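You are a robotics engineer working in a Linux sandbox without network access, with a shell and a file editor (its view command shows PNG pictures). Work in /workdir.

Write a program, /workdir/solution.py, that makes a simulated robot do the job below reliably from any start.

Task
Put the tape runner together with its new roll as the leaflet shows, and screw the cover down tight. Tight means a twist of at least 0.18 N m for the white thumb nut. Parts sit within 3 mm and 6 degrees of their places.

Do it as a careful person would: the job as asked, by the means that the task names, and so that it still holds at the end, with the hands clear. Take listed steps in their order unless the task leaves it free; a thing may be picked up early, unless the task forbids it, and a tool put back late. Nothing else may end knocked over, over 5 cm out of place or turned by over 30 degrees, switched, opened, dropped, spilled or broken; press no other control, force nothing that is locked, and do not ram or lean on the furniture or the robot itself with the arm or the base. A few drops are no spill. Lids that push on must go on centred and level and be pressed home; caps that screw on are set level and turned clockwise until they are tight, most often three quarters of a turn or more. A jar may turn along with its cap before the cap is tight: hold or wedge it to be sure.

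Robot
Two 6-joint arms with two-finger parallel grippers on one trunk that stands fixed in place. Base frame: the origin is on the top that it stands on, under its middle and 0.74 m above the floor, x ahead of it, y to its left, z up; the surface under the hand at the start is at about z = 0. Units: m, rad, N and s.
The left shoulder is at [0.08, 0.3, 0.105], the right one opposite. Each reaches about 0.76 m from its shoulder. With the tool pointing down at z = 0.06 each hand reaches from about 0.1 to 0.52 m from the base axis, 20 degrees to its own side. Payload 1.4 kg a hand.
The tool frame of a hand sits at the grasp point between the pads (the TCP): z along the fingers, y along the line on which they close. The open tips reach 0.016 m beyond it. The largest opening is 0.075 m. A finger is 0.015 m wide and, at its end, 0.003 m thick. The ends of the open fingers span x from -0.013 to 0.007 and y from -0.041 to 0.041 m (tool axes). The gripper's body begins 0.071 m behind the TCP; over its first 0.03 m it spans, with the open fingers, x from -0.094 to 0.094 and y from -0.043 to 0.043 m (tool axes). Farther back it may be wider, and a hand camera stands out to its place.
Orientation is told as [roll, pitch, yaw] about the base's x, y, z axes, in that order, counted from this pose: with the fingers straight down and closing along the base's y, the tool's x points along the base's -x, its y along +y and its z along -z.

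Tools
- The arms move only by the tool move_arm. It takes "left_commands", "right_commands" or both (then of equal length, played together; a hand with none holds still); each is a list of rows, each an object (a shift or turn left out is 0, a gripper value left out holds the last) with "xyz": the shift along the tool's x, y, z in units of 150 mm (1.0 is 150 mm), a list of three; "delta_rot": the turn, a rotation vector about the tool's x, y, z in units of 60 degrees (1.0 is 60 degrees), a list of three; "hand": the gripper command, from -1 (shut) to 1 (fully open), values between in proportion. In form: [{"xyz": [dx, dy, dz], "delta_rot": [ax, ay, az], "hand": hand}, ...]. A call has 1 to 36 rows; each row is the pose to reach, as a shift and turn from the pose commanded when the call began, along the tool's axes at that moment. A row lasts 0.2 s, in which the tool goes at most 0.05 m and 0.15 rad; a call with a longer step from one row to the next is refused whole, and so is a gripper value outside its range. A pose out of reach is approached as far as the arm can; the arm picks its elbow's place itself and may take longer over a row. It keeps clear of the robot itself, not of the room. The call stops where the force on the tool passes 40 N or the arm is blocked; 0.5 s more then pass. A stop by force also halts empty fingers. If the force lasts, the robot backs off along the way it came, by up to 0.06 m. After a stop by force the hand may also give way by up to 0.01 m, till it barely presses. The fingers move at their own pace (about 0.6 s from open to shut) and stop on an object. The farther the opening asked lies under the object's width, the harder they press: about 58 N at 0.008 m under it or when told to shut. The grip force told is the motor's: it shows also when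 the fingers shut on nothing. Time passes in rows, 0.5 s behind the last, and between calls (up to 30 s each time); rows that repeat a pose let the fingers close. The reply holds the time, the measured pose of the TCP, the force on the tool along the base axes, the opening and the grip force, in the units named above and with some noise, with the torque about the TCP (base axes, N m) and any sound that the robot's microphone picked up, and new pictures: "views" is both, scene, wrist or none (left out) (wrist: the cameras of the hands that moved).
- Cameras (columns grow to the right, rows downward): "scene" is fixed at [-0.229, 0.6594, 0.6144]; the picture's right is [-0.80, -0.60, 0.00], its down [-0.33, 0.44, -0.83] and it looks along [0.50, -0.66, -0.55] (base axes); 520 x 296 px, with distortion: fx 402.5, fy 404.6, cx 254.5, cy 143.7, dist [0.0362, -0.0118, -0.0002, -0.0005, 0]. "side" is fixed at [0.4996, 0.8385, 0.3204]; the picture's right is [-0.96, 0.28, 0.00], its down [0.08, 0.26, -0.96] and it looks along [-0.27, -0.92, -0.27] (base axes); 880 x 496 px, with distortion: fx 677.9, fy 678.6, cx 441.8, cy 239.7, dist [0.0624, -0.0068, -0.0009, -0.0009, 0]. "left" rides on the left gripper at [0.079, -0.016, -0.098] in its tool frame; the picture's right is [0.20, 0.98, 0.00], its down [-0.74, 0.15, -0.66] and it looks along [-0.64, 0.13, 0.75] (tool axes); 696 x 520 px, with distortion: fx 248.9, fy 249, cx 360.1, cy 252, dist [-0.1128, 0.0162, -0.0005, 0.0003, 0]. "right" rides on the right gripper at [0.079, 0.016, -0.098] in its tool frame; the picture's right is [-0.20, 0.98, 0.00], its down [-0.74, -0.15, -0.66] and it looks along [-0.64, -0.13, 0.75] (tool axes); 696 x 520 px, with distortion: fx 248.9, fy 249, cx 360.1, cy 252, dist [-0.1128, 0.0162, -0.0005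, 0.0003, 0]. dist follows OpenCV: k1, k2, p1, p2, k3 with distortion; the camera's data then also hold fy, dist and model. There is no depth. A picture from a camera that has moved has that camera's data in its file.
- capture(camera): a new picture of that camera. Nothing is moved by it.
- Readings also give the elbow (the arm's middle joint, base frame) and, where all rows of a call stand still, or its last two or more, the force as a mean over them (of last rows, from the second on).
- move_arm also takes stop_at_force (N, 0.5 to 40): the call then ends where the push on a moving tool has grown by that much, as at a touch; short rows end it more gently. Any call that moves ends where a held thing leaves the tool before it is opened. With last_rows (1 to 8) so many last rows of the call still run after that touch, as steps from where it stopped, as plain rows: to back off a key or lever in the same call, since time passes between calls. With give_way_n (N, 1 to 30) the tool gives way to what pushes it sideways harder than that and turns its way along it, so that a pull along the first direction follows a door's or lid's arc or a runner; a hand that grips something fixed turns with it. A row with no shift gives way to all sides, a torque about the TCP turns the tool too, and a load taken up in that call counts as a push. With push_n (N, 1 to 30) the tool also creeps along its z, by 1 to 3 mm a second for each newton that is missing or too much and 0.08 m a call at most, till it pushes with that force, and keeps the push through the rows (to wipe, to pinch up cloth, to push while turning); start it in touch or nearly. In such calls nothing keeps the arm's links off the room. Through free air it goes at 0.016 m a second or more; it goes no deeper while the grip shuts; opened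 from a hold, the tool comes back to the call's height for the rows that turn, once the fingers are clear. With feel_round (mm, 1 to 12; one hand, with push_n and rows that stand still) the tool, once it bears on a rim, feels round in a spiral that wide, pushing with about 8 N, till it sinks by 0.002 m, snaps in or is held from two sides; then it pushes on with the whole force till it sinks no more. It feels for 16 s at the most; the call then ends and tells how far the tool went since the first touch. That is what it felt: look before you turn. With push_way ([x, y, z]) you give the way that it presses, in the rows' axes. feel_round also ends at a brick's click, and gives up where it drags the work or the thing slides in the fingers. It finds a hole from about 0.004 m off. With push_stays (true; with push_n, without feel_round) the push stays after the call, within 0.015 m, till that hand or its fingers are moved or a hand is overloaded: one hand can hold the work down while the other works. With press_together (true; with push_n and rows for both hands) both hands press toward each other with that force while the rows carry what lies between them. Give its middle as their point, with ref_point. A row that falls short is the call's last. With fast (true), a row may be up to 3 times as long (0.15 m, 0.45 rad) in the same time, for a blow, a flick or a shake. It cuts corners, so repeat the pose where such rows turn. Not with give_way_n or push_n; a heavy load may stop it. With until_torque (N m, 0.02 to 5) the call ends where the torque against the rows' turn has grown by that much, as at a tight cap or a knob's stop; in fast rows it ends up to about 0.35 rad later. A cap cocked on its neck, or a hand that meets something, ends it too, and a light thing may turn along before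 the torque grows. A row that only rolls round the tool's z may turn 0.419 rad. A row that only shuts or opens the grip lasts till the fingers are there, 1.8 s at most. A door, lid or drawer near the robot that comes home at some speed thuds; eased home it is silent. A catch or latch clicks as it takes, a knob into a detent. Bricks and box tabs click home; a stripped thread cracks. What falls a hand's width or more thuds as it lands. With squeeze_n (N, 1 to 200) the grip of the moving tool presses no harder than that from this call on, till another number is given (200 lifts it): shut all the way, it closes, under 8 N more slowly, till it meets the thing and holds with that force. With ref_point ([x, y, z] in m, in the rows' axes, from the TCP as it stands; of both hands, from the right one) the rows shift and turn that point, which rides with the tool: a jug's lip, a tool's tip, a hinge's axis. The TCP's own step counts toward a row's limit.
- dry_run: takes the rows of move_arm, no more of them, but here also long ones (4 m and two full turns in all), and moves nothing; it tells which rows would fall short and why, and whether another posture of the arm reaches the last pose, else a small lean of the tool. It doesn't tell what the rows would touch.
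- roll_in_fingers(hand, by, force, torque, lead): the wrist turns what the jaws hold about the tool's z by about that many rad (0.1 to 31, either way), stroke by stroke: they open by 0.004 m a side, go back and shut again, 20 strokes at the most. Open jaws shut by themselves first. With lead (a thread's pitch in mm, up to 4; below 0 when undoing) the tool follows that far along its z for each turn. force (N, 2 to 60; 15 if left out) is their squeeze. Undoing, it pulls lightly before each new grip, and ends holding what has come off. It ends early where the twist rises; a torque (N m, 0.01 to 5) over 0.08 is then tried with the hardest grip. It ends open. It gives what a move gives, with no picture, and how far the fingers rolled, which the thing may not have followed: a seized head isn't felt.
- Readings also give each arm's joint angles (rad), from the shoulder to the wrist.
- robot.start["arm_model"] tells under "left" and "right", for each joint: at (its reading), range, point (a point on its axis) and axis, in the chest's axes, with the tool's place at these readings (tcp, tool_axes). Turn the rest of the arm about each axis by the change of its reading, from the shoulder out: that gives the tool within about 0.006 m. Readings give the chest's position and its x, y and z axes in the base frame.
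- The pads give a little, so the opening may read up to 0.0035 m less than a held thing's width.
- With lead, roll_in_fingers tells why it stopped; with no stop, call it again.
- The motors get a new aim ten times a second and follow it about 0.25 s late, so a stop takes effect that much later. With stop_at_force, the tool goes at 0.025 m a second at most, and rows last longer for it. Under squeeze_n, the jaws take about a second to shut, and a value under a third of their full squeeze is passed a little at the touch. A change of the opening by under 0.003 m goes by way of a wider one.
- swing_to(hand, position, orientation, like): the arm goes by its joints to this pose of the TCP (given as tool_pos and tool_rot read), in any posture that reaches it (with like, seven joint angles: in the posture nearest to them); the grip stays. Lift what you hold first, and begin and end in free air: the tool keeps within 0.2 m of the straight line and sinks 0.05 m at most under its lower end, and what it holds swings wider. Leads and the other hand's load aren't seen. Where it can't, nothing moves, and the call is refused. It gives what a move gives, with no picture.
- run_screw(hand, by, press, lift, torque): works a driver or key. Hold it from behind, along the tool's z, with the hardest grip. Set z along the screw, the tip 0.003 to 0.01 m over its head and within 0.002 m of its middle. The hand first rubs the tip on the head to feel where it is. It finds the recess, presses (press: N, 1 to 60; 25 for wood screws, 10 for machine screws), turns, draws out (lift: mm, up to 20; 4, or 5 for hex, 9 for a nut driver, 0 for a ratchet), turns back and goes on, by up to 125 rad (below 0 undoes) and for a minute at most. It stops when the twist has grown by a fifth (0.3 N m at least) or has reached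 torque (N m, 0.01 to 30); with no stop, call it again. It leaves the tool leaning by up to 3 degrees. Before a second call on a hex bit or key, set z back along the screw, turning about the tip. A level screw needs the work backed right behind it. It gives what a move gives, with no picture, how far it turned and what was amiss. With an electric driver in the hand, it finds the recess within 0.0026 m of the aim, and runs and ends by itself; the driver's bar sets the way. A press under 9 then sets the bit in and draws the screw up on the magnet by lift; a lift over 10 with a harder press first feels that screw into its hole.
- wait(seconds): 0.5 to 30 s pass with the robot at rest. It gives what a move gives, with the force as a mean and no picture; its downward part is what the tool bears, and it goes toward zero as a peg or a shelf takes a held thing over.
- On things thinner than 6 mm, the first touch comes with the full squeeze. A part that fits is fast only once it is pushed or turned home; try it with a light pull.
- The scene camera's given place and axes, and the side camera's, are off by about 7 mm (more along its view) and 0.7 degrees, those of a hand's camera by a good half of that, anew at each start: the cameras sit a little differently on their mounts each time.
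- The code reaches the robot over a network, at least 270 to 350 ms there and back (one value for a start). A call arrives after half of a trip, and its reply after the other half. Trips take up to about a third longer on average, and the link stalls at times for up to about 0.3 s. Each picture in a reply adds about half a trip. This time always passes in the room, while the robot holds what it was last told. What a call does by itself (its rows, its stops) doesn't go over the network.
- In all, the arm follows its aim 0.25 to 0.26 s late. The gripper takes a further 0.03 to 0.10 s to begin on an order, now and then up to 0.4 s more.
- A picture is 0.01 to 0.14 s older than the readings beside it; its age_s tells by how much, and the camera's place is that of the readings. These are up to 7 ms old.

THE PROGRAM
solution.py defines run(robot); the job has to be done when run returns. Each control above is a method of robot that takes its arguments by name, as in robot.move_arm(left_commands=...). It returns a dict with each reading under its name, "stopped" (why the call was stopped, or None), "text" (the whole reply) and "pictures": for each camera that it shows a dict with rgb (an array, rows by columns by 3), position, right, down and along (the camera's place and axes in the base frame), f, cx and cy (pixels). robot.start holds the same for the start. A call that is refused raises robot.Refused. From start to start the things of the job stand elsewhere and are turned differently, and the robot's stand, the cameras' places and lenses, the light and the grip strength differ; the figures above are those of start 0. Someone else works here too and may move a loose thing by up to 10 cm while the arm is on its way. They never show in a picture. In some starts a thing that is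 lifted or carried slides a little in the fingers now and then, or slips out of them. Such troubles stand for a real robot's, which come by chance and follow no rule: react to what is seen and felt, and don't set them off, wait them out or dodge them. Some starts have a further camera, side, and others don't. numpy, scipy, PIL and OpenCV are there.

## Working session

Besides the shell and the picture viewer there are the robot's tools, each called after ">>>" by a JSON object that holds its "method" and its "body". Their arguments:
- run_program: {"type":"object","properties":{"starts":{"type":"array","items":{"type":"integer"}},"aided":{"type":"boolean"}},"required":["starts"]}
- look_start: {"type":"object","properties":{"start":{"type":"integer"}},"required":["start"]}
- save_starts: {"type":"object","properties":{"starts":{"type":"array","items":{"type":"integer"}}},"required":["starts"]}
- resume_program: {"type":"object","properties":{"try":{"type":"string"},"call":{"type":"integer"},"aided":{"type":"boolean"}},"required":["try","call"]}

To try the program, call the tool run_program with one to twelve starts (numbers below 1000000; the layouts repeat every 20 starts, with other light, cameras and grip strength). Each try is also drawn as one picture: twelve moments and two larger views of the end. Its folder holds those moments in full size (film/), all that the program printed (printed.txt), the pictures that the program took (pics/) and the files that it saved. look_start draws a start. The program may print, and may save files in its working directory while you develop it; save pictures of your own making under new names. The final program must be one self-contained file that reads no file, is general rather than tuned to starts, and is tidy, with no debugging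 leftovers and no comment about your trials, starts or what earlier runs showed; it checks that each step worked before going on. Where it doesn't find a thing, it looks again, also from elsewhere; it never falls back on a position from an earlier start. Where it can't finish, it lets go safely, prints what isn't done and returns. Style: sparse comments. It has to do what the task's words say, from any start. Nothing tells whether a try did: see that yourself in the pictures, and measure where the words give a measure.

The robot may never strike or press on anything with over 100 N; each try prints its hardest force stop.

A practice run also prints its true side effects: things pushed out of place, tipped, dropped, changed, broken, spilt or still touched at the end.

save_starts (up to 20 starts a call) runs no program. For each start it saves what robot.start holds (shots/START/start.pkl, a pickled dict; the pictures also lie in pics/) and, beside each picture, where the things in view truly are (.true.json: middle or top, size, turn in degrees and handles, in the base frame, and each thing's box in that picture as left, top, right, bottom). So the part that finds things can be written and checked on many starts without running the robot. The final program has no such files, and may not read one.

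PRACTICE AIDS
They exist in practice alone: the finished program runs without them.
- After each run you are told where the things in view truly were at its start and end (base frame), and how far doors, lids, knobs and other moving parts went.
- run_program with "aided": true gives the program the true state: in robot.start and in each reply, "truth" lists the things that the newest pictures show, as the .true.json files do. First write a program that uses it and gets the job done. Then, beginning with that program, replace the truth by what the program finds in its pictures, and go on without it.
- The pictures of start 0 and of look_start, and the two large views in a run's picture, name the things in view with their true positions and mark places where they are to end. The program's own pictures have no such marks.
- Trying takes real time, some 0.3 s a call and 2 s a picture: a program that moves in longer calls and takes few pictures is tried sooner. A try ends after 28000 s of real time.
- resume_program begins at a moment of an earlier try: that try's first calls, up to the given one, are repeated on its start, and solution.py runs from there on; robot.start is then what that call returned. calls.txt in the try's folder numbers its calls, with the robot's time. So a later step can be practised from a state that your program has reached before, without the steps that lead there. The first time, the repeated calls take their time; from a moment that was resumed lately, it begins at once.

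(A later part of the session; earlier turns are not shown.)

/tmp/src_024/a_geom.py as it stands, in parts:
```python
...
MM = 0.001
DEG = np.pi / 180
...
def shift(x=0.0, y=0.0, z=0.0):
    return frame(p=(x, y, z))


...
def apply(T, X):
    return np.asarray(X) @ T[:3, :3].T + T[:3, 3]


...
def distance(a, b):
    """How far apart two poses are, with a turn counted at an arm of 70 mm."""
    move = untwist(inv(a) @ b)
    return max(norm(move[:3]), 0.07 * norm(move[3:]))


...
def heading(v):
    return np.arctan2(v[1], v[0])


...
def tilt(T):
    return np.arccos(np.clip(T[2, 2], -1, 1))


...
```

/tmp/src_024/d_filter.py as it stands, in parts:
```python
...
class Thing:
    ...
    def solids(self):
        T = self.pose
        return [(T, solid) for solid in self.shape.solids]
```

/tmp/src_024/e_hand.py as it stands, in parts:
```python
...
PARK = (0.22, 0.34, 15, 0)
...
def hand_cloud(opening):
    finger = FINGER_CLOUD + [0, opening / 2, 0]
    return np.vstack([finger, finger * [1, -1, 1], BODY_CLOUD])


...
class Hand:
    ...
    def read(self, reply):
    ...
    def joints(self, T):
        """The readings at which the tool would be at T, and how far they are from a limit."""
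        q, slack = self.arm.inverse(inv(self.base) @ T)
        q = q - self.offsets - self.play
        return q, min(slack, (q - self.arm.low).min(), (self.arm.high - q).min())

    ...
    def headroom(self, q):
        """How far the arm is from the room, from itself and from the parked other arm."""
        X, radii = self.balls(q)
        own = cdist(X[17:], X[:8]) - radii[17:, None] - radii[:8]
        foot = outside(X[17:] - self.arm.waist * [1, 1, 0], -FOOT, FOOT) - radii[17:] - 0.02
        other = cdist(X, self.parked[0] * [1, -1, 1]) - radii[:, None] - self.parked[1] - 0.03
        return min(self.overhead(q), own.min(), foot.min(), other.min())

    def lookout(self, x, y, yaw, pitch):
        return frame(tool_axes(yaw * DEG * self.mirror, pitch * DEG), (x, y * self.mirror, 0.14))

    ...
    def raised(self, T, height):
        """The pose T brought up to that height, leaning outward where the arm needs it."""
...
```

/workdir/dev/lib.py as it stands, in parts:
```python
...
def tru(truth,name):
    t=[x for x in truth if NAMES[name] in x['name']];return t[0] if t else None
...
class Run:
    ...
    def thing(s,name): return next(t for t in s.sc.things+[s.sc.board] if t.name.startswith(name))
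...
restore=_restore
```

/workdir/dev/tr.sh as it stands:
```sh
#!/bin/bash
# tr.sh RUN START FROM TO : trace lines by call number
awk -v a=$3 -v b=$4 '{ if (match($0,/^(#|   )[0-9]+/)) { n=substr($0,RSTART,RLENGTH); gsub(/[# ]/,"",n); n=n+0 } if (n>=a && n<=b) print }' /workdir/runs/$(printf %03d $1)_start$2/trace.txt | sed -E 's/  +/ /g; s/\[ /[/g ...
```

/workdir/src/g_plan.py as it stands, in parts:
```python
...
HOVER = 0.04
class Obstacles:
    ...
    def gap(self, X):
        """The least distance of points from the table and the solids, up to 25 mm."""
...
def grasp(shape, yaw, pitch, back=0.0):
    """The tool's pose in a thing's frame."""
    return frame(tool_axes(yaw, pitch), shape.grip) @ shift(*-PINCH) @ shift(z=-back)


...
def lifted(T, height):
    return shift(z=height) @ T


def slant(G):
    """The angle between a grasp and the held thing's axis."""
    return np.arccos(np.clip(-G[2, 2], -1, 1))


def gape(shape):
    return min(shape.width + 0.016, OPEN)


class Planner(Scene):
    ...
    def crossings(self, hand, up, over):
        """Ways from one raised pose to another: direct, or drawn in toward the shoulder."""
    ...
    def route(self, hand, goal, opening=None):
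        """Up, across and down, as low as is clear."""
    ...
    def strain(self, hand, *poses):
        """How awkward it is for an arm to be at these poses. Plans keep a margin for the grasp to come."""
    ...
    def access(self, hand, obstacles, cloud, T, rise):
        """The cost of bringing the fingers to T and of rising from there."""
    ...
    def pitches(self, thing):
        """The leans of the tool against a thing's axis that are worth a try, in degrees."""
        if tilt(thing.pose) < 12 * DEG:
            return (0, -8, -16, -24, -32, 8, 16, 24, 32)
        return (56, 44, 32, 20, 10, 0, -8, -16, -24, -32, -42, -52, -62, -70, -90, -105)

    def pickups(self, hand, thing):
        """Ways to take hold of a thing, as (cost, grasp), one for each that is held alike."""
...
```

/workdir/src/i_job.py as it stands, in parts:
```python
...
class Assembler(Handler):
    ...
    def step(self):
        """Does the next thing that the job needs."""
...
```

```bash
cd /workdir/dev; export OMP_NUM_THREADS=1; cat > t_pick.py <<'E'
import sys
exec(open('/workdir/dev/lib.py').read())
np.set_printoptions(precision=3,suppress=True)
R=Run(int(sys.argv[1]),int(sys.argv[2]))
sc=R.sc;k=[k for k in R.states if isinstance(k,tuple)][-1 if len(sys.argv)<6 else int(sys.argv[5])];restore(sc,R.states[k])
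t=R.thing(sys.argv[3]);print(k,t.pose,t.stale,t.known,tilt(t.pose)/DEG,t.middle)
print(tru(R.log[k[1]][2]['truth'],t.name))
hand=sc.hands[sys.argv[4]=='r'];shape,T=t.shape,t.pose
obstacles, cloud = sc.obstacles(hand, t, others=False), hand_cloud(gape(shape))
own = Obstacles([(lifted(pose, 1), solid) for pose, solid in t.solids()])
yaws = np.arange(24) * 15 * DEG+ heading(T[2, :2])
print([(round(c,1),round(slant(G)/DEG)) for c,G in sc.pickups(hand,t)])
for pitch in sc.pitches(t):
  for k,yaw in enumerate(yaws):
    for back in (0,2*MM,4*MM):
        G=grasp(shape,yaw,pitch*DEG,back)
        if abs((T@G)[2,1])>.4: continue
        P=T@G;q,sl=hand.joints(P)
        if sl<0 or hand.headroom(q)<-.015: continue
        print(pitch,k,back,'roll %.2f'%P[2,1],'pitch %.0f yaw %.0f'%(np.arcsin(P[2,0])/DEG,heading(-P[:2,0])/DEG),'slack %.2f room %.3f strain %.1f %.1f'%(sl,hand.headroom(q),sc.strain(hand,P),sc.strain(hand,P,lifted(P,.025),P@shift(z=-HOVER))),'gap %.1f own %.1f'%(obstacles.gap(apply(P,cloud))/MM,own.gap(apply(lifted(P,1),cloud))/MM),'acc %.1f'%sc.access(hand,obstacles,cloud,P,.025))
E
python t_pick.py 25 69 thumb r; python t_pick.py 25 75 thumb r; ./tr.sh 25 69 180 196 200
```

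```text
('at', 205) [[ 0.79  -0.182 -0.586  0.235]
 [-0.083  0.915 -0.395 -0.209]
 [ 0.608  0.361  0.707  0.   ]
 [ 0.     0.     0.     1.   ]] False True 44.98463893483431 [ 0.231 -0.212  0.005]
{'name': 'white thumb nut', 'centre': [0.223, -0.218, 0.011], 'size': [0.028, 0.028, 0.014], 'yaw': 7.0, 'tilt': 38, 'foot_top_z': [-0.005, 0.028]}
[(np.float64(2.4), 56), (np.float64(2.4), 44), (np.float64(2.7), 56), (np.float64(2.7), 44), (np.float64(3.1), 56)]
56 0 0 roll 0.00 pitch 11 yaw 34 slack 0.49 room 0.036 strain 0.2 0.2 gap 2.1 own 8.0 acc 0.5
56 0 0.002 roll 0.00 pitch 11 yaw 34 slack 0.48 room 0.036 strain 0.2 0.2 gap 3.2 own 8.0 acc 0.4
56 0 0.004 roll 0.00 pitch 11 yaw 34 slack 0.47 room 0.037 strain 0.2 0.2 gap 3.5 own 8.0 acc 0.4
56 1 0 roll -0.18 pitch 12 yaw 42 slack 0.51 room 0.033 strain 0.2 0.2 gap -2.3 own 8.0 acc inf
56 1 0.002 roll -0.18 pitch 12 yaw 42 slack 0.50 room 0.033 strain 0.2 0.2 gap -0.4 own 8.0 acc inf
56 1 0.004 roll -0.18 pitch 12 yaw 42 slack 0.49 room 0.033 strain 0.2 0.2 gap 1.5 own 8.0 acc inf
56 2 0 roll -0.35 pitch 14 yaw 51 slack 0.53 room 0.028 strain 0.3 0.3 gap -6.5 own 8.0 acc inf
56 2 0.002 roll -0.35 pitch 14 yaw 51 slack 0.52 room 0.028 strain 0.3 0.3 gap -4.7 own 8.0 acc inf
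56 2 0.004 roll -0.35 pitch 14 yaw 51 slack 0.51 room 0.028 strain 0.3 0.3 gap -2.9 own 8.0 acc inf
56 22 0 roll 0.35 pitch 14 yaw 17 slack 0.46 room 0.036 strain 0.2 0.3 gap -6.5 own 8.0 acc inf
56 22 0.002 roll 0.35 pitch 14 yaw 17 slack 0.45 room 0.036 strain 0.2 0.3 gap -4.7 own 8.0 acc inf
56 22 0.004 roll 0.35 pitch 14 yaw 17 slack 0.44 room 0.036 strain 0.2 0.3 gap -2.9 own 8.0 acc inf
56 23 0 roll 0.18 pitch 12 yaw 25 slack 0.47 room 0.037 strain 0.2 0.2 gap -2.3 own 8.0 acc inf
56 23 0.002 roll 0.18 pitch 12 yaw 25 slack 0.46 room 0.037 strain 0.2 0.2 gap -0.4 own 8.0 acc inf
56 23 0.004 roll 0.18 pitch 12 yaw 25 slack 0.46 room 0.038 strain 0.2 0.2 gap 1.5 own 8.0 acc inf
44 0 0 roll 0.00 pitch -1 yaw 34 slack 0.66 room 0.018 strain 0.3 0.3 gap 0.9 own 8.0 acc inf
44 0 0.002 roll 0.00 pitch -1 yaw 34 slack 0.65 room 0.018 strain 0.3 0.3 gap 2.9 own 8.0 acc 0.6
44 0 0.004 roll 0.00 pitch -1 yaw 34 slack 0.64 room 0.018 strain 0.3 0.3 gap 4.9 own 8.0 acc 0.5
44 1 0 roll -0.18 pitch 0 yaw 45 slack 0.68 room 0.014 strain 0.4 0.4 gap -3.4 own 8.0 acc inf
44 1 0.002 roll -0.18 pitch 0 yaw 45 slack 0.67 room 0.014 strain 0.4 0.4 gap -1.4 own 8.0 acc inf
44 1 0.004 roll -0.18 pitch 0 yaw 45 slack 0.66 room 0.014 strain 0.4 0.4 gap 0.6 own 8.0 acc inf
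44 2 0 roll -0.35 pitch 3 yaw 55 slack 0.68 room 0.009 strain 0.6 0.6 gap -6.9 own 8.0 acc inf
44 2 0.002 roll -0.35 pitch 3 yaw 55 slack 0.68 room 0.009 strain 0.6 0.6 gap -5.0 own 8.0 acc inf
44 2 0.004 roll -0.35 pitch 3 yaw 55 slack 0.68 room 0.009 strain 0.6 0.6 gap -3.1 own 8.0 acc inf
44 14 0 roll 0.35 pitch 69 yaw -48 slack 0.06 room -0.014 strain inf inf gap -91.3 own 8.0 acc inf
44 22 0 roll 0.35 pitch 3 yaw 13 slack 0.63 room 0.020 strain 0.3 0.3 gap -6.9 own 8.0 acc inf
44 22 0.002 roll 0.35 pitch 3 yaw 13 slack 0.62 room 0.021 strain 0.3 0.3 gap -5.0 own 8.0 acc inf
44 22 0.004 roll 0.35 pitch 3 yaw 13 slack 0.61 room 0.021 strain 0.3 0.3 gap -3.1 own 8.0 acc inf
44 23 0 roll 0.18 pitch 0 yaw 23 slack 0.64 room 0.020 strain 0.3 0.3 gap -3.4 own 8.0 acc inf
44 23 0.002 roll 0.18 pitch 0 yaw 23 slack 0.63 room 0.020 strain 0.3 0.3 gap -1.4 own 8.0 acc inf
44 23 0.004 roll 0.18 pitch 0 yaw 23 slack 0.62 room 0.020 strain 0.3 0.3 gap 0.6 own 8.0 acc inf
32 0 0 roll 0.00 pitch -13 yaw 34 slack 0.57 room -0.007 strain inf inf gap -0.5 own 8.0 acc inf
32 0 0.002 roll 0.00 pitch -13 yaw 34 slack 0.57 room -0.007 strain inf inf gap 1.4 own 8.0 acc inf
32 0 0.004 roll 0.00 pitch -13 yaw 34 slack 0.58 room -0.007 strain inf inf gap 3.4 own 8.0 acc inf
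32 1 0 roll -0.18 pitch -12 yaw 47 slack 0.54 room -0.011 strain inf inf gap -4.8 own 8.0 acc inf
32 1 0.002 roll -0.18 pitch -12 yaw 47 slack 0.55 room -0.011 strain inf inf gap -2.8 own 8.0 acc inf
32 1 0.004 roll -0.18 pitch -12 yaw 47 slack 0.55 room -0.011 strain inf inf gap -0.9 own 8.0 acc inf
32 2 0 roll -0.35 pitch -8 yaw 59 slack 0.50 room -0.014 strain inf inf gap -8.3 own 8.0 acc inf
32 2 0.002 roll -0.35 pitch -8 yaw 59 slack 0.51 room -0.015 strain inf inf gap -6.4 own 8.0 acc inf
32 2 0.004 roll -0.35 pitch -8 yaw 59 slack 0.51 room -0.015 strain inf inf gap -4.6 own 8.0 acc inf
32 22 0 roll 0.35 pitch -8 yaw 9 slack 0.57 room -0.000 strain inf inf gap -8.3 own 8.0 acc inf
32 22 0.002 roll 0.35 pitch -8 yaw 9 slack 0.58 room -0.000 strain inf inf gap -6.4 own 8.0 acc inf
32 22 0.004 roll 0.35 pitch -8 yaw 9 slack 0.58 room -0.000 strain inf inf gap -4.6 own 8.0 acc inf
32 23 0 roll 0.18 pitch -12 yaw 21 slack 0.58 room -0.004 strain inf inf gap -4.8 own 8.0 acc inf
32 23 0.002 roll 0.18 pitch -12 yaw 21 slack 0.58 room -0.004 strain inf inf gap -2.8 own 8.0 acc inf
32 23 0.004 roll 0.18 pitch -12 yaw 21 slack 0.59 room -0.004 strain inf inf gap -0.9 own 8.0 acc inf
0 2 0 roll -0.35 pitch -38 yaw 73 slack 0.08 room -0.014 strain inf inf gap -10.4 own 8.0 acc inf
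-8 2 0.002 roll -0.35 pitch -45 yaw 78 slack 0.00 room -0.012 strain inf inf gap -24.7 own 8.0 acc inf
-8 2 0.004 roll -0.35 pitch -45 yaw 78 slack 0.01 room -0.014 strain inf inf gap -23.5 own 8.0 acc inf
('at', 216) [[ 0.806 -0.015 -0.592  0.177]
 [ 0.002  1.    -0.022 -0.257]
 [ 0.593  0.016  0.805  0.005]
 [ 0.     0.     0.     1.   ]] False True 36.3531891097332 [ 0.173 -0.257  0.011]
{'name': 'white thumb nut', 'centre': [0.174, -0.249, 0.011], 'size': [0.028, 0.028, 0.014], 'yaw': -126.0, 'tilt': 37, 'foot_top_z': [-0.006, 0.029]}
[(np.float64(3.0), 56), (np.float64(3.3), 56)]
56 0 0 roll 0.00 pitch 20 yaw 2 slack 0.43 room 0.019 strain 0.4 0.4 gap 0.4 own 8.0 acc inf
56 0 0.002 roll 0.00 pitch 20 yaw 2 slack 0.42 room 0.019 strain 0.4 0.4 gap 1.1 own 8.0 acc inf
56 0 0.004 roll 0.00 pitch 20 yaw 2 slack 0.41 room 0.020 strain 0.3 0.3 gap 2.6 own 8.0 acc 0.6
56 1 0 roll -0.15 pitch 20 yaw 11 slack 0.39 room 0.024 strain 0.3 0.3 gap 1.7 own 8.0 acc inf
56 1 0.002 roll -0.15 pitch 20 yaw 11 slack 0.39 room 0.024 strain 0.3 0.3 gap 3.4 own 8.0 acc 0.5
56 1 0.004 roll -0.15 pitch 20 yaw 11 slack 0.38 room 0.025 strain 0.3 0.3 gap 3.9 own 8.0 acc 0.5
56 2 0 roll -0.30 pitch 22 yaw 20 slack 0.36 room 0.026 strain 0.3 0.4 gap 0.3 own 8.0 acc inf
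56 2 0.002 roll -0.30 pitch 22 yaw 20 slack 0.35 room 0.027 strain 0.3 0.4 gap 1.9 own 8.0 acc 0.7
56 2 0.004 roll -0.30 pitch 22 yaw 20 slack 0.35 room 0.028 strain 0.3 0.4 gap 3.1 own 8.0 acc 0.6
56 22 0 roll 0.30 pitch 22 yaw -15 slack 0.48 room 0.001 strain inf inf gap -14.1 own 8.0 acc inf
56 22 0.002 roll 0.30 pitch 22 yaw -15 slack 0.47 room 0.001 strain inf inf gap -12.4 own 8.0 acc inf
56 22 0.004 roll 0.30 pitch 22 yaw -15 slack 0.46 room 0.001 strain inf inf gap -10.6 own 8.0 acc inf
56 23 0 roll 0.15 pitch 20 yaw -7 slack 0.45 room 0.011 strain 0.6 0.6 gap -7.3 own 8.0 acc inf
56 23 0.002 roll 0.15 pitch 20 yaw -7 slack 0.44 room 0.011 strain 0.5 0.5 gap -5.7 own 8.0 acc inf
56 23 0.004 roll 0.15 pitch 20 yaw -7 slack 0.44 room 0.012 strain 0.5 0.5 gap -3.9 own 8.0 acc inf
44 0 0 roll 0.00 pitch 8 yaw 2 slack 0.51 room 0.010 strain 0.6 0.6 gap -17.7 own 8.0 acc inf
44 0 0.002 roll 0.00 pitch 8 yaw 2 slack 0.51 room 0.011 strain 0.5 0.5 gap -15.8 own 8.0 acc inf
44 0 0.004 roll 0.00 pitch 8 yaw 2 slack 0.50 room 0.011 strain 0.5 0.5 gap -13.8 own 8.0 acc inf
44 1 0 roll -0.15 pitch 8 yaw 13 slack 0.49 room 0.012 strain 0.5 0.5 gap -13.4 own 8.0 acc inf
44 1 0.002 roll -0.15 pitch 8 yaw 13 slack 0.48 room 0.013 strain 0.5 0.5 gap -11.4 own 8.0 acc inf
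44 1 0.004 roll -0.15 pitch 8 yaw 13 slack 0.47 room 0.014 strain 0.5 0.5 gap -9.5 own 8.0 acc inf
44 2 0 roll -0.30 pitch 11 yaw 24 slack 0.46 room 0.012 strain 0.5 0.5 gap -7.4 own 8.0 acc inf
44 2 0.002 roll -0.30 pitch 11 yaw 24 slack 0.45 room 0.013 strain 0.5 0.5 gap -6.9 own 8.0 acc inf
44 2 0.004 roll -0.30 pitch 11 yaw 24 slack 0.44 room 0.014 strain 0.5 0.5 gap -5.0 own 8.0 acc inf
44 22 0 roll 0.30 pitch 11 yaw -19 slack 0.50 room -0.002 strain inf inf gap -28.5 own 8.0 acc inf
44 22 0.002 roll 0.30 pitch 11 yaw -19 slack 0.50 room -0.002 strain inf inf gap -26.6 own 8.0 acc inf
44 22 0.004 roll 0.30 pitch 11 yaw -19 slack 0.51 room -0.001 strain inf inf gap -24.7 own 8.0 acc inf
44 23 0 roll 0.15 pitch 8 yaw -9 slack 0.54 room 0.005 strain 0.8 0.8 gap -23.6 own 8.0 acc inf
44 23 0.002 roll 0.15 pitch 8 yaw -9 slack 0.53 room 0.006 strain 0.8 0.8 gap -21.6 own 8.0 acc inf
44 23 0.004 roll 0.15 pitch 8 yaw -9 slack 0.52 room 0.006 strain 0.7 0.7 gap -19.7 own 8.0 acc inf
32 0 0 roll 0.00 pitch -4 yaw 2 slack 0.48 room 0.004 strain inf inf gap -38.6 own 8.0 acc inf
32 0 0.002 roll 0.00 pitch -4 yaw 2 slack 0.49 room 0.004 strain inf inf gap -36.6 own 8.0 acc inf
32 0 0.004 roll 0.00 pitch -4 yaw 2 slack 0.50 room 0.004 strain 0.8 0.8 gap -34.7 own 8.0 acc inf
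32 1 0 roll -0.15 pitch -3 yaw 15 slack 0.52 room 0.002 strain inf inf gap -32.3 own 8.0 acc inf
32 1 0.002 roll -0.15 pitch -3 yaw 15 slack 0.52 room 0.002 strain inf inf gap -31.7 own 8.0 acc inf
32 1 0.004 roll -0.15 pitch -3 yaw 15 slack 0.53 room 0.003 strain inf inf gap -29.8 own 8.0 acc inf
32 2 0 roll -0.30 pitch -0 yaw 27 slack 0.54 room -0.006 strain inf inf gap -23.2 own 8.0 acc inf
32 2 0.002 roll -0.30 pitch -0 yaw 27 slack 0.53 room -0.005 strain inf inf gap -23.6 own 8.0 acc inf
32 2 0.004 roll -0.30 pitch -0 yaw 27 slack 0.52 room -0.004 strain inf inf gap -23.6 own 8.0 acc inf
32 22 0 roll 0.30 pitch -0 yaw -23 slack 0.39 room 0.001 strain inf inf gap -23.2 own 8.0 acc inf
32 22 0.002 roll 0.30 pitch -0 yaw -23 slack 0.40 room 0.001 strain inf inf gap -23.7 own 8.0 acc inf
32 22 0.004 roll 0.30 pitch -0 yaw -23 slack 0.40 room 0.001 strain inf inf gap -24.2 own 8.0 acc inf
32 23 0 roll 0.15 pitch -3 yaw -11 slack 0.44 room 0.003 strain inf inf gap -33.0 own 8.0 acc inf
32 23 0.002 roll 0.15 pitch -3 yaw -11 slack 0.45 room 0.003 strain inf inf gap -31.0 own 8.0 acc inf
32 23 0.004 roll 0.15 pitch -3 yaw -11 slack 0.45 room 0.004 strain inf inf gap -30.5 own 8.0 acc inf
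20 0 0 roll 0.00 pitch -16 yaw 2 slack 0.37 room 0.002 strain inf inf gap -38.8 own 8.0 acc inf
20 0 0.002 roll 0.00 pitch -16 yaw 2 slack 0.38 room 0.003 strain inf inf gap -39.0 own 8.0 acc inf
20 0 0.004 roll 0.00 pitch -16 yaw 2 slack 0.39 room 0.003 strain inf inf gap -39.0 own 8.0 acc inf
20 1 0 roll -0.15 pitch -15 yaw 17 slack 0.40 room -0.006 strain inf inf gap -33.7 own 8.0 acc inf
20 1 0.002 roll -0.15 pitch -15 yaw 17 slack 0.41 room -0.006 strain inf inf gap -33.4 own 8.0 acc inf
20 1 0.004 roll -0.15 pitch -15 yaw 17 slack 0.42 room -0.005 strain inf inf gap -33.8 own 8.0 acc inf
20 22 0 roll 0.30 pitch -12 yaw -27 slack 0.30 room 0.003 strain inf inf gap -27.6 own 8.0 acc inf
20 22 0.002 roll 0.30 pitch -12 yaw -27 slack 0.31 room 0.001 strain inf inf gap -28.1 own 8.0 acc inf
20 22 0.004 roll 0.30 pitch -12 yaw -27 slack 0.31 room 0.000 strain inf inf gap -27.7 own 8.0 acc inf
20 23 0 roll 0.15 pitch -15 yaw -12 slack 0.34 room 0.007 strain 0.7 inf gap -29.5 own 8.0 acc inf
20 23 0.002 roll 0.15 pitch -15 yaw -12 slack 0.35 room 0.008 strain 0.7 inf gap -29.9 own 8.0 acc inf
20 23 0.004 roll 0.15 pitch -15 yaw -12 slack 0.35 room 0.006 strain 0.8 inf gap -30.5 own 8.0 acc inf
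10 0 0.002 roll 0.00 pitch -26 yaw 2 slack 0.30 room -0.015 strain inf inf gap -37.5 own 8.0 acc inf
10 0 0.004 roll 0.00 pitch -26 yaw 2 slack 0.31 room -0.013 strain inf inf gap -38.2 own 8.0 acc inf
10 1 0.004 roll -0.15 pitch -25 yaw 18 slack 0.33 room -0.015 strain inf inf gap -34.5 own 8.0 acc inf
10 22 0 roll 0.30 pitch -21 yaw -30 slack 0.24 room -0.004 strain inf inf gap -18.5 own 8.0 acc inf
10 22 0.002 roll 0.30 pitch -21 yaw -30 slack 0.25 room -0.006 strain inf inf gap -19.3 own 8.0 acc inf
10 22 0.004 roll 0.30 pitch -21 yaw -30 slack 0.25 room -0.008 strain inf inf gap -20.2 own 8.0 acc inf
10 23 0 roll 0.15 pitch -25 yaw -14 slack 0.27 room -0.012 strain inf inf gap -30.1 own 8.0 acc inf
10 23 0.002 roll 0.15 pitch -25 yaw -14 slack 0.28 room -0.010 strain inf inf gap -29.9 own 8.0 acc inf
10 23 0.004 roll 0.15 pitch -25 yaw -14 slack 0.28 room -0.008 strain inf inf gap -29.7 own 8.0 acc inf
0 22 0 roll 0.30 pitch -31 yaw -33 slack 0.20 room -0.009 strain inf inf gap -31.1 own 8.0 acc inf
0 22 0.002 roll 0.30 pitch -31 yaw -33 slack 0.21 room -0.008 strain inf inf gap -32.0 own 8.0 acc inf
0 22 0.004 roll 0.30 pitch -31 yaw -33 slack 0.22 room -0.010 strain inf inf gap -32.9 own 8.0 acc inf
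 180 mv r n1 at [280. -19. 80.] short [0.9 -0.1 1.1] [0.2 -0.2 0.4] F[-1. -1.3 -0.8] T-0.03 w13.0 misfit [0.6 -0.4 16.9] [-0. -0.2 -0.4]
 181 see cover True q0.99 sc0.75 sh0.58 su0 d[0. 0. -0.] [-0. 0. 0.] tilt0.2 misfit [0.7 -0.3 16.9] [-0.1 -0.2 -0.4]
 182 mv r n1 at [281. -19. 80.] short [0.2 -0.2 1.2] [0.1 -0.1 0.2] F[0.4 0.1 0.4] T0.01 w13.0 misfit [0.1 -0.1 16.9] [-0. -0.2 -0.2]
 183 see cover True q0.99 sc0.75 sh0.58 su0 d[0. 0. -0.] [-0. 0. 0.] tilt0.1 misfit [0.1 -0.1 17.] [-0.1 -0.2 -0.2]
 184 mv r n5 at [282. -20. 73.] short [-0.7 0.9 -1.2] [0.2 -0.1 0.1] F[-0.3 0.4 0.6] T-0.05 w13.0 misfit [0.6 1.2 9.3] [0. -0.2 -0.1]
 185 see cover True q1.00 sc0.74 sh0.58 su0 d[0. -0. -0.] [-0. 0. 0.] tilt0.1 misfit [0.3 0.1 9.5] [-0. -0.2 -0.1]
#185 line_up right 0.0068
 186 mv r n6 at [281. -20. 63.] short [1. 0.1 -0.9] [0.1 -0. 0.] F[0.3 -0.5 1.5] T0.01 w13.0 misfit [0.7 -0.7 -0.2] [0. -0.1 -0.]
 187 see cover True q0.99 sc0.73 sh0.56 su0 d[0. -0. -0.] [0. 0. 0.] tilt0.2 misfit [0.2 0.1 0.3] [0.1 0. -0.1]
 188 mv r n1 at [281. -19. 63.] short [1. -0.4 -0.9] [0. 0.1 0.] F[1.8 0.8 3.5] T0.00 w13.0 misfit [0.2 -1. 0.4] [0.1 0. -0.]
#188 release right .
 189 grip (0.024,) -> 24.0 F[0.4 0.1 -0.2] 
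 190 mv r n4 at [277. -27. 100.] short [-1.9 -1.8 2.4] [-0.2 0.2 0.1] F[0.2 0.4 -1.5] T-0.02 w24.0 
 191 see cover True q0.98 sc0.73 sh0.72 su1 d[0.5 -1. 0.1] [-0.4 0.2 0.2] tilt0.3 misfit [0.6 -0.1 0.3] [-0.3 -0.2 -0.1]
 191 see case False q0.79 sc0.44 sh0.11 su1 d[0. 0. 0.] [0. 0. 0.] tilt0.1r 
#191 step
#191 step
#191 take_part thumb nut
#191 take thumb nut . 0.0151
 plan thumb nut none
#191 take thumb nut .
 plan thumb nut none
#191 clear . . thumb nut
Setback: there is no way to get on.
#191 recover left
 192 mv l n1 at [220. 341. 142.] short [0.4 0.5 -0.4] [-0. 0.1 -0.4] F[0.6 -0.2 -0.1] T-0.02 w27.9 
#192 recover right
 193 mv r n1 at [277. -25. 101.] short [-0.9 -1.4 -1.3] [-0.2 0.1 -0.] F[-1.1 -0.8 -0.1] T0.03 w24.0 
#193 step
#193 take_part thumb nut
#193 take thumb nut . 0.0151
 plan thumb nut none
#193 take thumb nut .
 plan thumb nut none
#193 clear . . thumb nut
Setback: there is no way to get on.
#193 recover left
 194 mv l n1 at [220. 341. 142.] short [0. 0. 0.] [0. 0. 0.] F[-0.4 -0.7 -0.6] T-0.03 w27.9 
#194 recover right
 195 mv r n1 at [278. -25. 102.] short [-0.7 -0.7 -0.5] [-0.1 0.1 0.1] F[-0.8 -1.9 -0.1] T0.00 w24.0 
#195 step
#195 take_part thumb nut
#195 take thumb nut . 0.0151
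 plan thumb nut none
#195 take thumb nut .
 plan thumb nut none
#195 clear . . thumb nut
Setback: there is no way to get on.
#195 recover left
 196 mv l n1 at [220. 341. 142.] short [-0.1 0. -0.] [-0. 0. -0.] F[0.2 0.6 -0.5] T-0.03 w27.9 
#196 recover right
```

```bash
cd /workdir/dev; export OMP_NUM_THREADS=1; ./tr.sh 25 75 8 27 200;./tr.sh 25 75 131 158 200 | grep -v recover; cat > t_route.py <<'E'
import sys
exec(open('/workdir/dev/lib.py').read())
np.set_printoptions(precision=3,suppress=True)
R=Run(int(sys.argv[1]),int(sys.argv[2]));sc=R.sc
class Done(Exception): pass
def drive(hand,goal,opening=None):
    if distance(goal,hand.lookout(*PARK))<.01: return
    if opening: hand.opening=min(opening,hand.opening)
    obstacles, cloud = sc.obstacles(hand), sc.cloud(hand, opening)
    start=hand.pose;f=lambda T:(T[:3,3].round(3),round(np.arcsin(T[2,0])/DEG),round(heading(-T[:2,0])/DEG),(hand.joints(T)[0]/DEG).round())
    print(hand.side,f(start),f(goal),'route',len(sc.route(hand,goal,opening) or []))
    for height in np.arange(min(start[2, 3], goal[2, 3]), 0.22, 0.016):
        up, over = hand.raised(start, height), hand.raised(goal, height)
        if up is None or over is None: print('none',height,up is None,over is None);break
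        print('%.3f'%height,[round(obstacles.gap(apply(T, cloud))/MM) for T in (up, over)],[(round(min(hand.headroom(hand.joints(T)[0]) for T in a)/MM),round(min(obstacles.gap(apply(T,cloud)) for T in a)/MM)) for a in sc.crossings(hand,up,over)])
    raise Done
sc.drive=drive
for n in sys.argv[3:]:
    restore(sc,R.states[('at',int(n))])
    try: sc.step()
    except Done: pass
E
python t_route.py 25 75 18 131 143
```

```text
 8 detect cover [296. -261. 39.] tilt2.7
 8 detect large wheel [472. 339. 14.] tilt3.7
 8 detect tape roll [347. 43. 15.] tilt0.0r
 8 detect spool [288. 141. 15.] tilt0.0r
 8 detect guide roller [261. -19. 18.] tilt0.0r
 8 detect nose roller [172. -162. 8.] tilt89.3
 8 detect small wheel [419. 109. 20.] tilt0.0r
 8 detect case [161. -21. 30.] tilt6.9
 8 detect thumb nut [175. -259. 12.] tilt36.7
#8 step
#8 take_case
#8 take case .
 plan case cost3.1 left pitch 1->0 yaw -93->20 to [336. -65. 8.] 1.5s
 9 grip (0.022,) -> 22.2 F[1.8 -0.4 1.1] 
 10 mv l n19 at [154. -9. 75.] short [0.6 -2. -0.3] [-0. -0.2 -0.4] F[-0.1 2.5 0.] T0.05 w22.2 
 11 see case True q0.75 sc0.50 sh0.82 su6 d[-1. 0.7 -0.6] [-0.4 -0.1 -0.4] tilt7.4 
#11 pick left case [53. -0. 29.]
 12 mv l n2 at [156. -12. 55.] short [1. 0.3 -1.5] [-0. -0.1 0.] F[0.2 0.3 -0.6] T0.01 w22.2 
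 13 see case True q0.93 sc0.55 sh0.80 su2 d[-0.2 0.2 -0.] [-0.1 0.1 -0.1] tilt7.6 
 14 mv l n2 at [158. -12. 36.] short [0.8 0.2 -0.7] [-0. -0.2 -0.1] F[0.7 -0.3 0.9] T0.02 w22.2 
 15 see case True q0.94 sc0.57 sh0.76 su1 d[-0.1 0.3 0.] [-0.1 0. -0.1] tilt7.6 
 16 mv l n1 at [158. -11. 35.] short [0.7 -0.7 1.] [-0. -0.2 -0.1] F[0.7 -2.2 0.3] T0.00 w22.2 
 17 mv l n1 at [158. -11. 35.] short [0.7 -0.5 0.8] [-0. -0.2 -0.1] F[-1.1 1. -0.5] T0.00 w22.2 
 18 grip (0,) -> 4.9 F[0.7 -0.3 0.7] 
#18 hold left case
#18 step
#18 put_down left .
Setback: no clear way for the left hand.
#18 recover left
 19 grip (0,) -> 4.9 F[0.9 -0.9 1.] 
 20 mv l n9 at [159. -12. 98.] short [-0. 0.7 2.2] [0.3 -0. 0.1] F[1.3 -0.6 -2.4] T0.00 w4.9 
#20 recover right
 21 mv r n1 at [223. -350. 140.] short [0.2 0.1 0.2] [-0. -0.1 0.1] F[-1.1 0.8 -0.7] T-0.04 w75.1 
#21 step
#21 put_down left .
 22 mv l n10 at [291. -76. 49.] short [-1.4 -0.4 -0.5] [-0. 0.4 -0.2] F[-2.2 3.3 -1.] T0.04 w4.9 
 23 see case True q0.92 sc0.56 sh0.78 su1 d[0. 0.3 -0.7] [0.1 -0.3 -0.3] tilt0.2 
 24 mv l n4 at [289. -77. 37.] short [-0.1 -0.2 -2.] [-0.2 0.1 -0.1] F[0.7 -0.6 -0.2] T0.04 w4.9 
#24 release left .
 25 grip (0.016,) -> 15.8 F[1.1 -0.7 0.6] 
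 26 mv l n4 at [289. -77. 76.] short [-0.5 1. 0.6] [0.1 0. 0.] F[-1.3 -0.4 -0.8] T0.02 w15.8 
 27 see case True q0.93 sc0.60 sh0.83 su0 d[-0. 0.7 0.6] [-0.1 -0.3 -0.] tilt0.0r 
#27 step
#27 take_part small wheel
#27 take small wheel . 0.0292
 plan small wheel cost1.2 left pitch -8->-8 yaw -33->-58 to [289. -77. 13.] 1.2s
 131 see case True q0.92 sc0.68 sh0.58 su0 d[-0. 0. -0.] [0. -0. 0.] tilt0.1r 
 131 see guide roller True q0.90 sc0.62 sh1.00 su0 d[0.3 -0. -0.2] [0.7 -0.3 -0.3] tilt0.7 misfit [-0.1 -0.2 0.6] [-0.5 -0.6 0.]
#131 step
#131 step
#131 take_part nose roller
#131 take nose roller . 0.0298
 plan nose roller none
 plan nose roller none
#131 take nose roller .
 plan nose roller cost3.4 right pitch 38->-36 yaw 175->72 to [234. 97. 10.] 0.9s
 plan nose roller cost10.8 right pitch 0->0 yaw -5->31 to [201. 45. 17.] 0.4s
Setback: no clear way for the right hand.
 132 mv l n1 at [219. 340. 138.] short [0.7 -0.3 0.9] [0. -0.1 -0.1] F[1. 0. 0.4] T0.00 w63.7 
 133 mv r n4 at [327. -67. 100.] short [-0.8 -0.4 -0.4] [-0.1 0.1 -0.] F[2. 1.3 0.6] T0.00 w24.2 
#133 step
#133 take_part nose roller
#133 take nose roller . 0.0298
 plan nose roller none
 plan nose roller none
#133 take nose roller .
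 plan nose roller cost3.6 left pitch 38->-36 yaw 175->-48 to [283. 77. 10.] 0.8s
 plan nose roller cost10.8 right pitch 0->0 yaw -5->31 to [201. 45. 17.] 0.4s
 134 mv r n14 at [221. -340. 139.] short [-1.4 -0.1 1.3] [-0.1 0. -0.2] F[0.6 -0.4 0.8] T0.04 w24.2 
 135 grip (0.034,) -> 33.7 F[-0.2 -0.4 -0.2] 
 137 mv l n36 at [128. -144. 51.] short [0.1 0.4 -1.2] [0.2 -0.5 -0.4] F[-0.5 0.9 1.5] T0.05 w33.7 
 138 see nose roller True q0.98 sc0.77 sh1.00 su7 d[0.2 -0.4 0.2] [0. 0.1 0.1] tilt89.9r 
#138 pick left nose roller [9. -0. 19.]
 139 mv l n2 at [141. -144. 34.] short [1. -0.1 -1.3] [0.4 -0.8 -0.4] F[0. 0. 0.1] T0.04 w33.7 
 140 see nose roller True q0.94 sc0.71 sh1.00 su3 d[0.1 -0.2 0.1] [-0.1 0. -0.] tilt89.9r 
 141 mv l n2 at [153. -145. 19.] short [-0.8 0. -0.3] [0.1 -0.1 -0.2] F[-1.1 3.6 1.7] T0.04 w33.8 
 142 see nose roller True q0.85 sc0.66 sh1.00 su0 d[0.1 0.1 0.] [0. -0. -0.1] tilt89.9r 
 143 grip (0,) -> 16.8 F[-0.6 -0.8 1.] 
#143 hold left nose roller
#143 step
#143 fit_part left
#143 put_down left .
Setback: no clear way for the left hand.
 144 grip (0,) -> 16.8 F[-1.4 -1.7 0.9] 
 145 mv l n11 at [154. -146. 98.] short [-0.7 -0. 2.3] [-0.4 -0. 0.] F[0.3 -0.2 -1.4] T-0.02 w16.8 
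 146 mv r n1 at [221. -340. 138.] short [0.4 0.2 0.2] [-0.1 0.1 0.1] F[-0.4 0.1 -0.5] T0.03 w24.2 
#146 step
#146 fit_part left
#146 put_down left .
Setback: no clear way for the left hand.
 147 grip (0,) -> 16.8 F[-0.3 0.2 -0.6] 
 148 mv l n1 at [154. -146. 98.] short [-0. 0.1 1.9] [0.1 0.1 0.1] F[0.1 -0.8 -0.4] T-0.01 w16.8 
 149 mv r n1 at [221. -340. 138.] short [-0.2 -0. -0.1] [0. -0. 0.] F[-0.7 1. 0.4] T-0.01 w24.2 
#149 step
#149 fit_part left
#149 put_down left .
Setback: no clear way for the left hand.
 150 grip (0,) -> 16.8 F[-0.5 -0.7 -0.6] 
 151 mv l n1 at [154. -147. 99.] short [-0.3 0.1 0.8] [-0. -0. 0.1] F[0. 0.9 -0.8] T0.01 w16.8 
 152 mv r n1 at [221. -340. 138.] short [0. 0. 0.] [0. 0. 0.] F[-0.6 0.8 -0.6] T0.01 w24.2 
#152 step
#152 put_down left .
 153 mv l n17 at [237. 84. 43.] short [-1.3 -0.9 0.3] [-0.5 0.3 -0.2] F[0.8 -0.5 -0.4] T-0.01 w16.8 
 154 see nose roller True q1.00 sc0.84 sh0.57 su2 d[0.7 0. 0.6] [-0.3 -0.3 -0.3] tilt16.1 
 155 mv l n3 at [236. 84. 34.] short [-0.6 -0.8 -2.4] [0.1 0. -0.3] F[0.1 0.4 3.] T0.05 w16.8 
#155 release left .
 156 grip (0.028000000000000004,) -> 27.7 F[0. 1.4 -0.2] 
 157 mv l n4 at [237. 106. 65.] short [-0.7 0.2 0.3] [-0.2 -0.1 -0.4] F[-1. -0.3 -0.9] T0.05 w27.7 
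 158 see nose roller True q1.00 sc0.69 sh1.00 su0 d[2.6 0.2 -1.6] [-0.2 -0.1 -0.3] tilt0.0r 
#158 step
#158 take_part nose roller
#158 take nose roller . 0.0298
 plan nose roller cost1.1 left pitch -8->-8 yaw -95->-61 to [358. -52. 13.] 2.3s
left (array([ 0.159, -0.011,  0.035]), 1, -93, array([ 79.,  21., 100.,  55.,  97., -12.])) (array([ 0.286, -0.083,  0.048]), 0, 20, array([54., 41., 66., 70., 90., 76.])) route 0
0.035 [0, 12] [(99, -4), (99, -13), (99, -16), (99, -9), (99, -11), (77, -19), (43, -25)]
0.051 [7, 14] [(99, -4), (99, -13), (98, -16), (99, -9), (99, -11), (76, -19), (44, -25)]
0.067 [7, 25] [(99, -4), (98, -13), (96, -16), (99, -9), (98, -11), (75, -19), (46, -25)]
0.083 [7, 25] [(95, -4), (94, -13), (92, -16), (94, -9), (94, -11), (75, -19), (48, -25)]
0.099 [7, 25] [(91, -4), (90, -13), (89, -16), (91, -9), (90, -11), (74, -19), (50, -25)]
0.115 [7, 25] [(86, -6), (86, -13), (85, -17), (86, -9), (86, -11), (73, -19), (51, -25)]
0.131 [7, 25] [(82, -6), (81, -13), (80, -16), (81, -9), (81, -11), (71, -19), (53, -25)]
0.147 [7, 25] [(78, -7), (77, -14), (76, -15), (78, -10), (77, -11), (68, -19), (53, -25)]
0.163 [-1, 25] [(80, -8), (79, -15), (78, -13), (79, -11), (79, -12), (69, -24), (54, -29)]
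0.179 [-1, 25] [(77, -8), (76, -15), (75, -13), (76, -11), (76, -12), (66, -24), (54, -29)]
0.195 [-11, 25] [(79, -10), (78, -15), (76, -14), (78, -12), (77, -13), (67, -26), (55, -32)]
0.211 [-21, 25] [(80, -11), (79, -15), (78, -15), (80, -13), (79, -14), (69, -26), (56, -32)]
right (array([ 0.326, -0.068,  0.075]), 0, 40, array([42., 31., 77., 73., 90.,  1.])) (array([ 0.128, -0.143,  0.05 ]), 38, 175, array([110.,  -4., 142.,  60., 123., -60.])) route 0
0.050 [21, 17] [(24, -58), (24, -45), (16, -25), (24, -53), (24, -39)]
0.066 [21, 25] [(28, -58), (28, -43), (18, -24), (28, -53), (28, -38)]
0.082 [25, 25] [(33, -58), (33, -42), (22, -25), (33, -53), (33, -37)]
0.098 [25, 25] [(41, -57), (41, -41), (26, -25), (7, -56), (41, -53), (41, -37)]
0.114 [25, 25] [(50, -57), (50, -41), (32, -25), (20, -56), (50, -53), (50, -37)]
0.130 [25, 25] [(61, -57), (57, -42), (61, -52), (51, -37)]
0.146 [25, 25] [(67, -60), (56, -36), (61, -48), (51, -31)]
0.162 [25, 25] [(66, -59), (60, -37), (50, -19)]
0.178 [25, 24] [(61, -52), (55, -30), (47, -9)]
0.194 [25, 22] [(46, -56), (43, -32), (38, -10)]
none 0.20981736634947112 False True
left (array([ 0.153, -0.146,  0.02 ]), 38, 176, array([ 97.,  43.,  83.,  52., 128., -85.])) (array([0.28 , 0.081, 0.043]), -36, -48, array([ 44., -12., 139.,  15.,  88.,  -0.])) route 0
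0.020 [0, 12] [(29, -7), (32, -28), (35, -50), (17, -14), (57, -40), (56, -58)]
0.036 [8, 12] [(27, -8), (31, -28), (34, -51), (17, -15), (55, -40), (54, -57)]
0.052 [18, 21] [(25, -3), (29, -29), (32, -51), (17, -15), (52, -41), (52, -57)]
0.068 [25, 25] [(24, -3), (27, -29), (31, -52), (21, -16), (51, -41), (50, -57)]
0.084 [25, 25] [(22, -4), (25, -30), (29, -53), (24, -16), (48, -41), (47, -58)]
0.100 [25, 25] [(21, -4), (25, -30), (28, -53), (23, -16), (47, -41), (46, -58)]
0.116 [25, 25] [(19, -4), (23, -30), (26, -54), (21, -17), (9, -28), (44, -42), (43, -58)]
0.132 [25, 25] [(19, -4), (22, -30), (25, -54), (20, -17), (19, -28), (43, -42), (42, -58)]
0.148 [25, 25] [(17, -4), (20, -30), (24, -54), (19, -17), (21, -28), (40, -42), (39, -58)]
0.164 [25, 25] [(16, -4), (20, -30), (23, -54), (18, -16), (20, -28), (39, -42), (38, -58)]
0.180 [25, 25] [(22, -14), (25, -38), (29, -58), (24, -25), (26, -36), (44, -50), (43, -59)]
0.196 [25, 25] [(22, -13), (25, -37), (28, -58), (23, -25), (25, -36), (43, -50), (42, -59)]
0.212 [24, 25] [(28, -22), (31, -47), (36, -55), (30, -33), (32, -42), (49, -54), (48, -59)]
```

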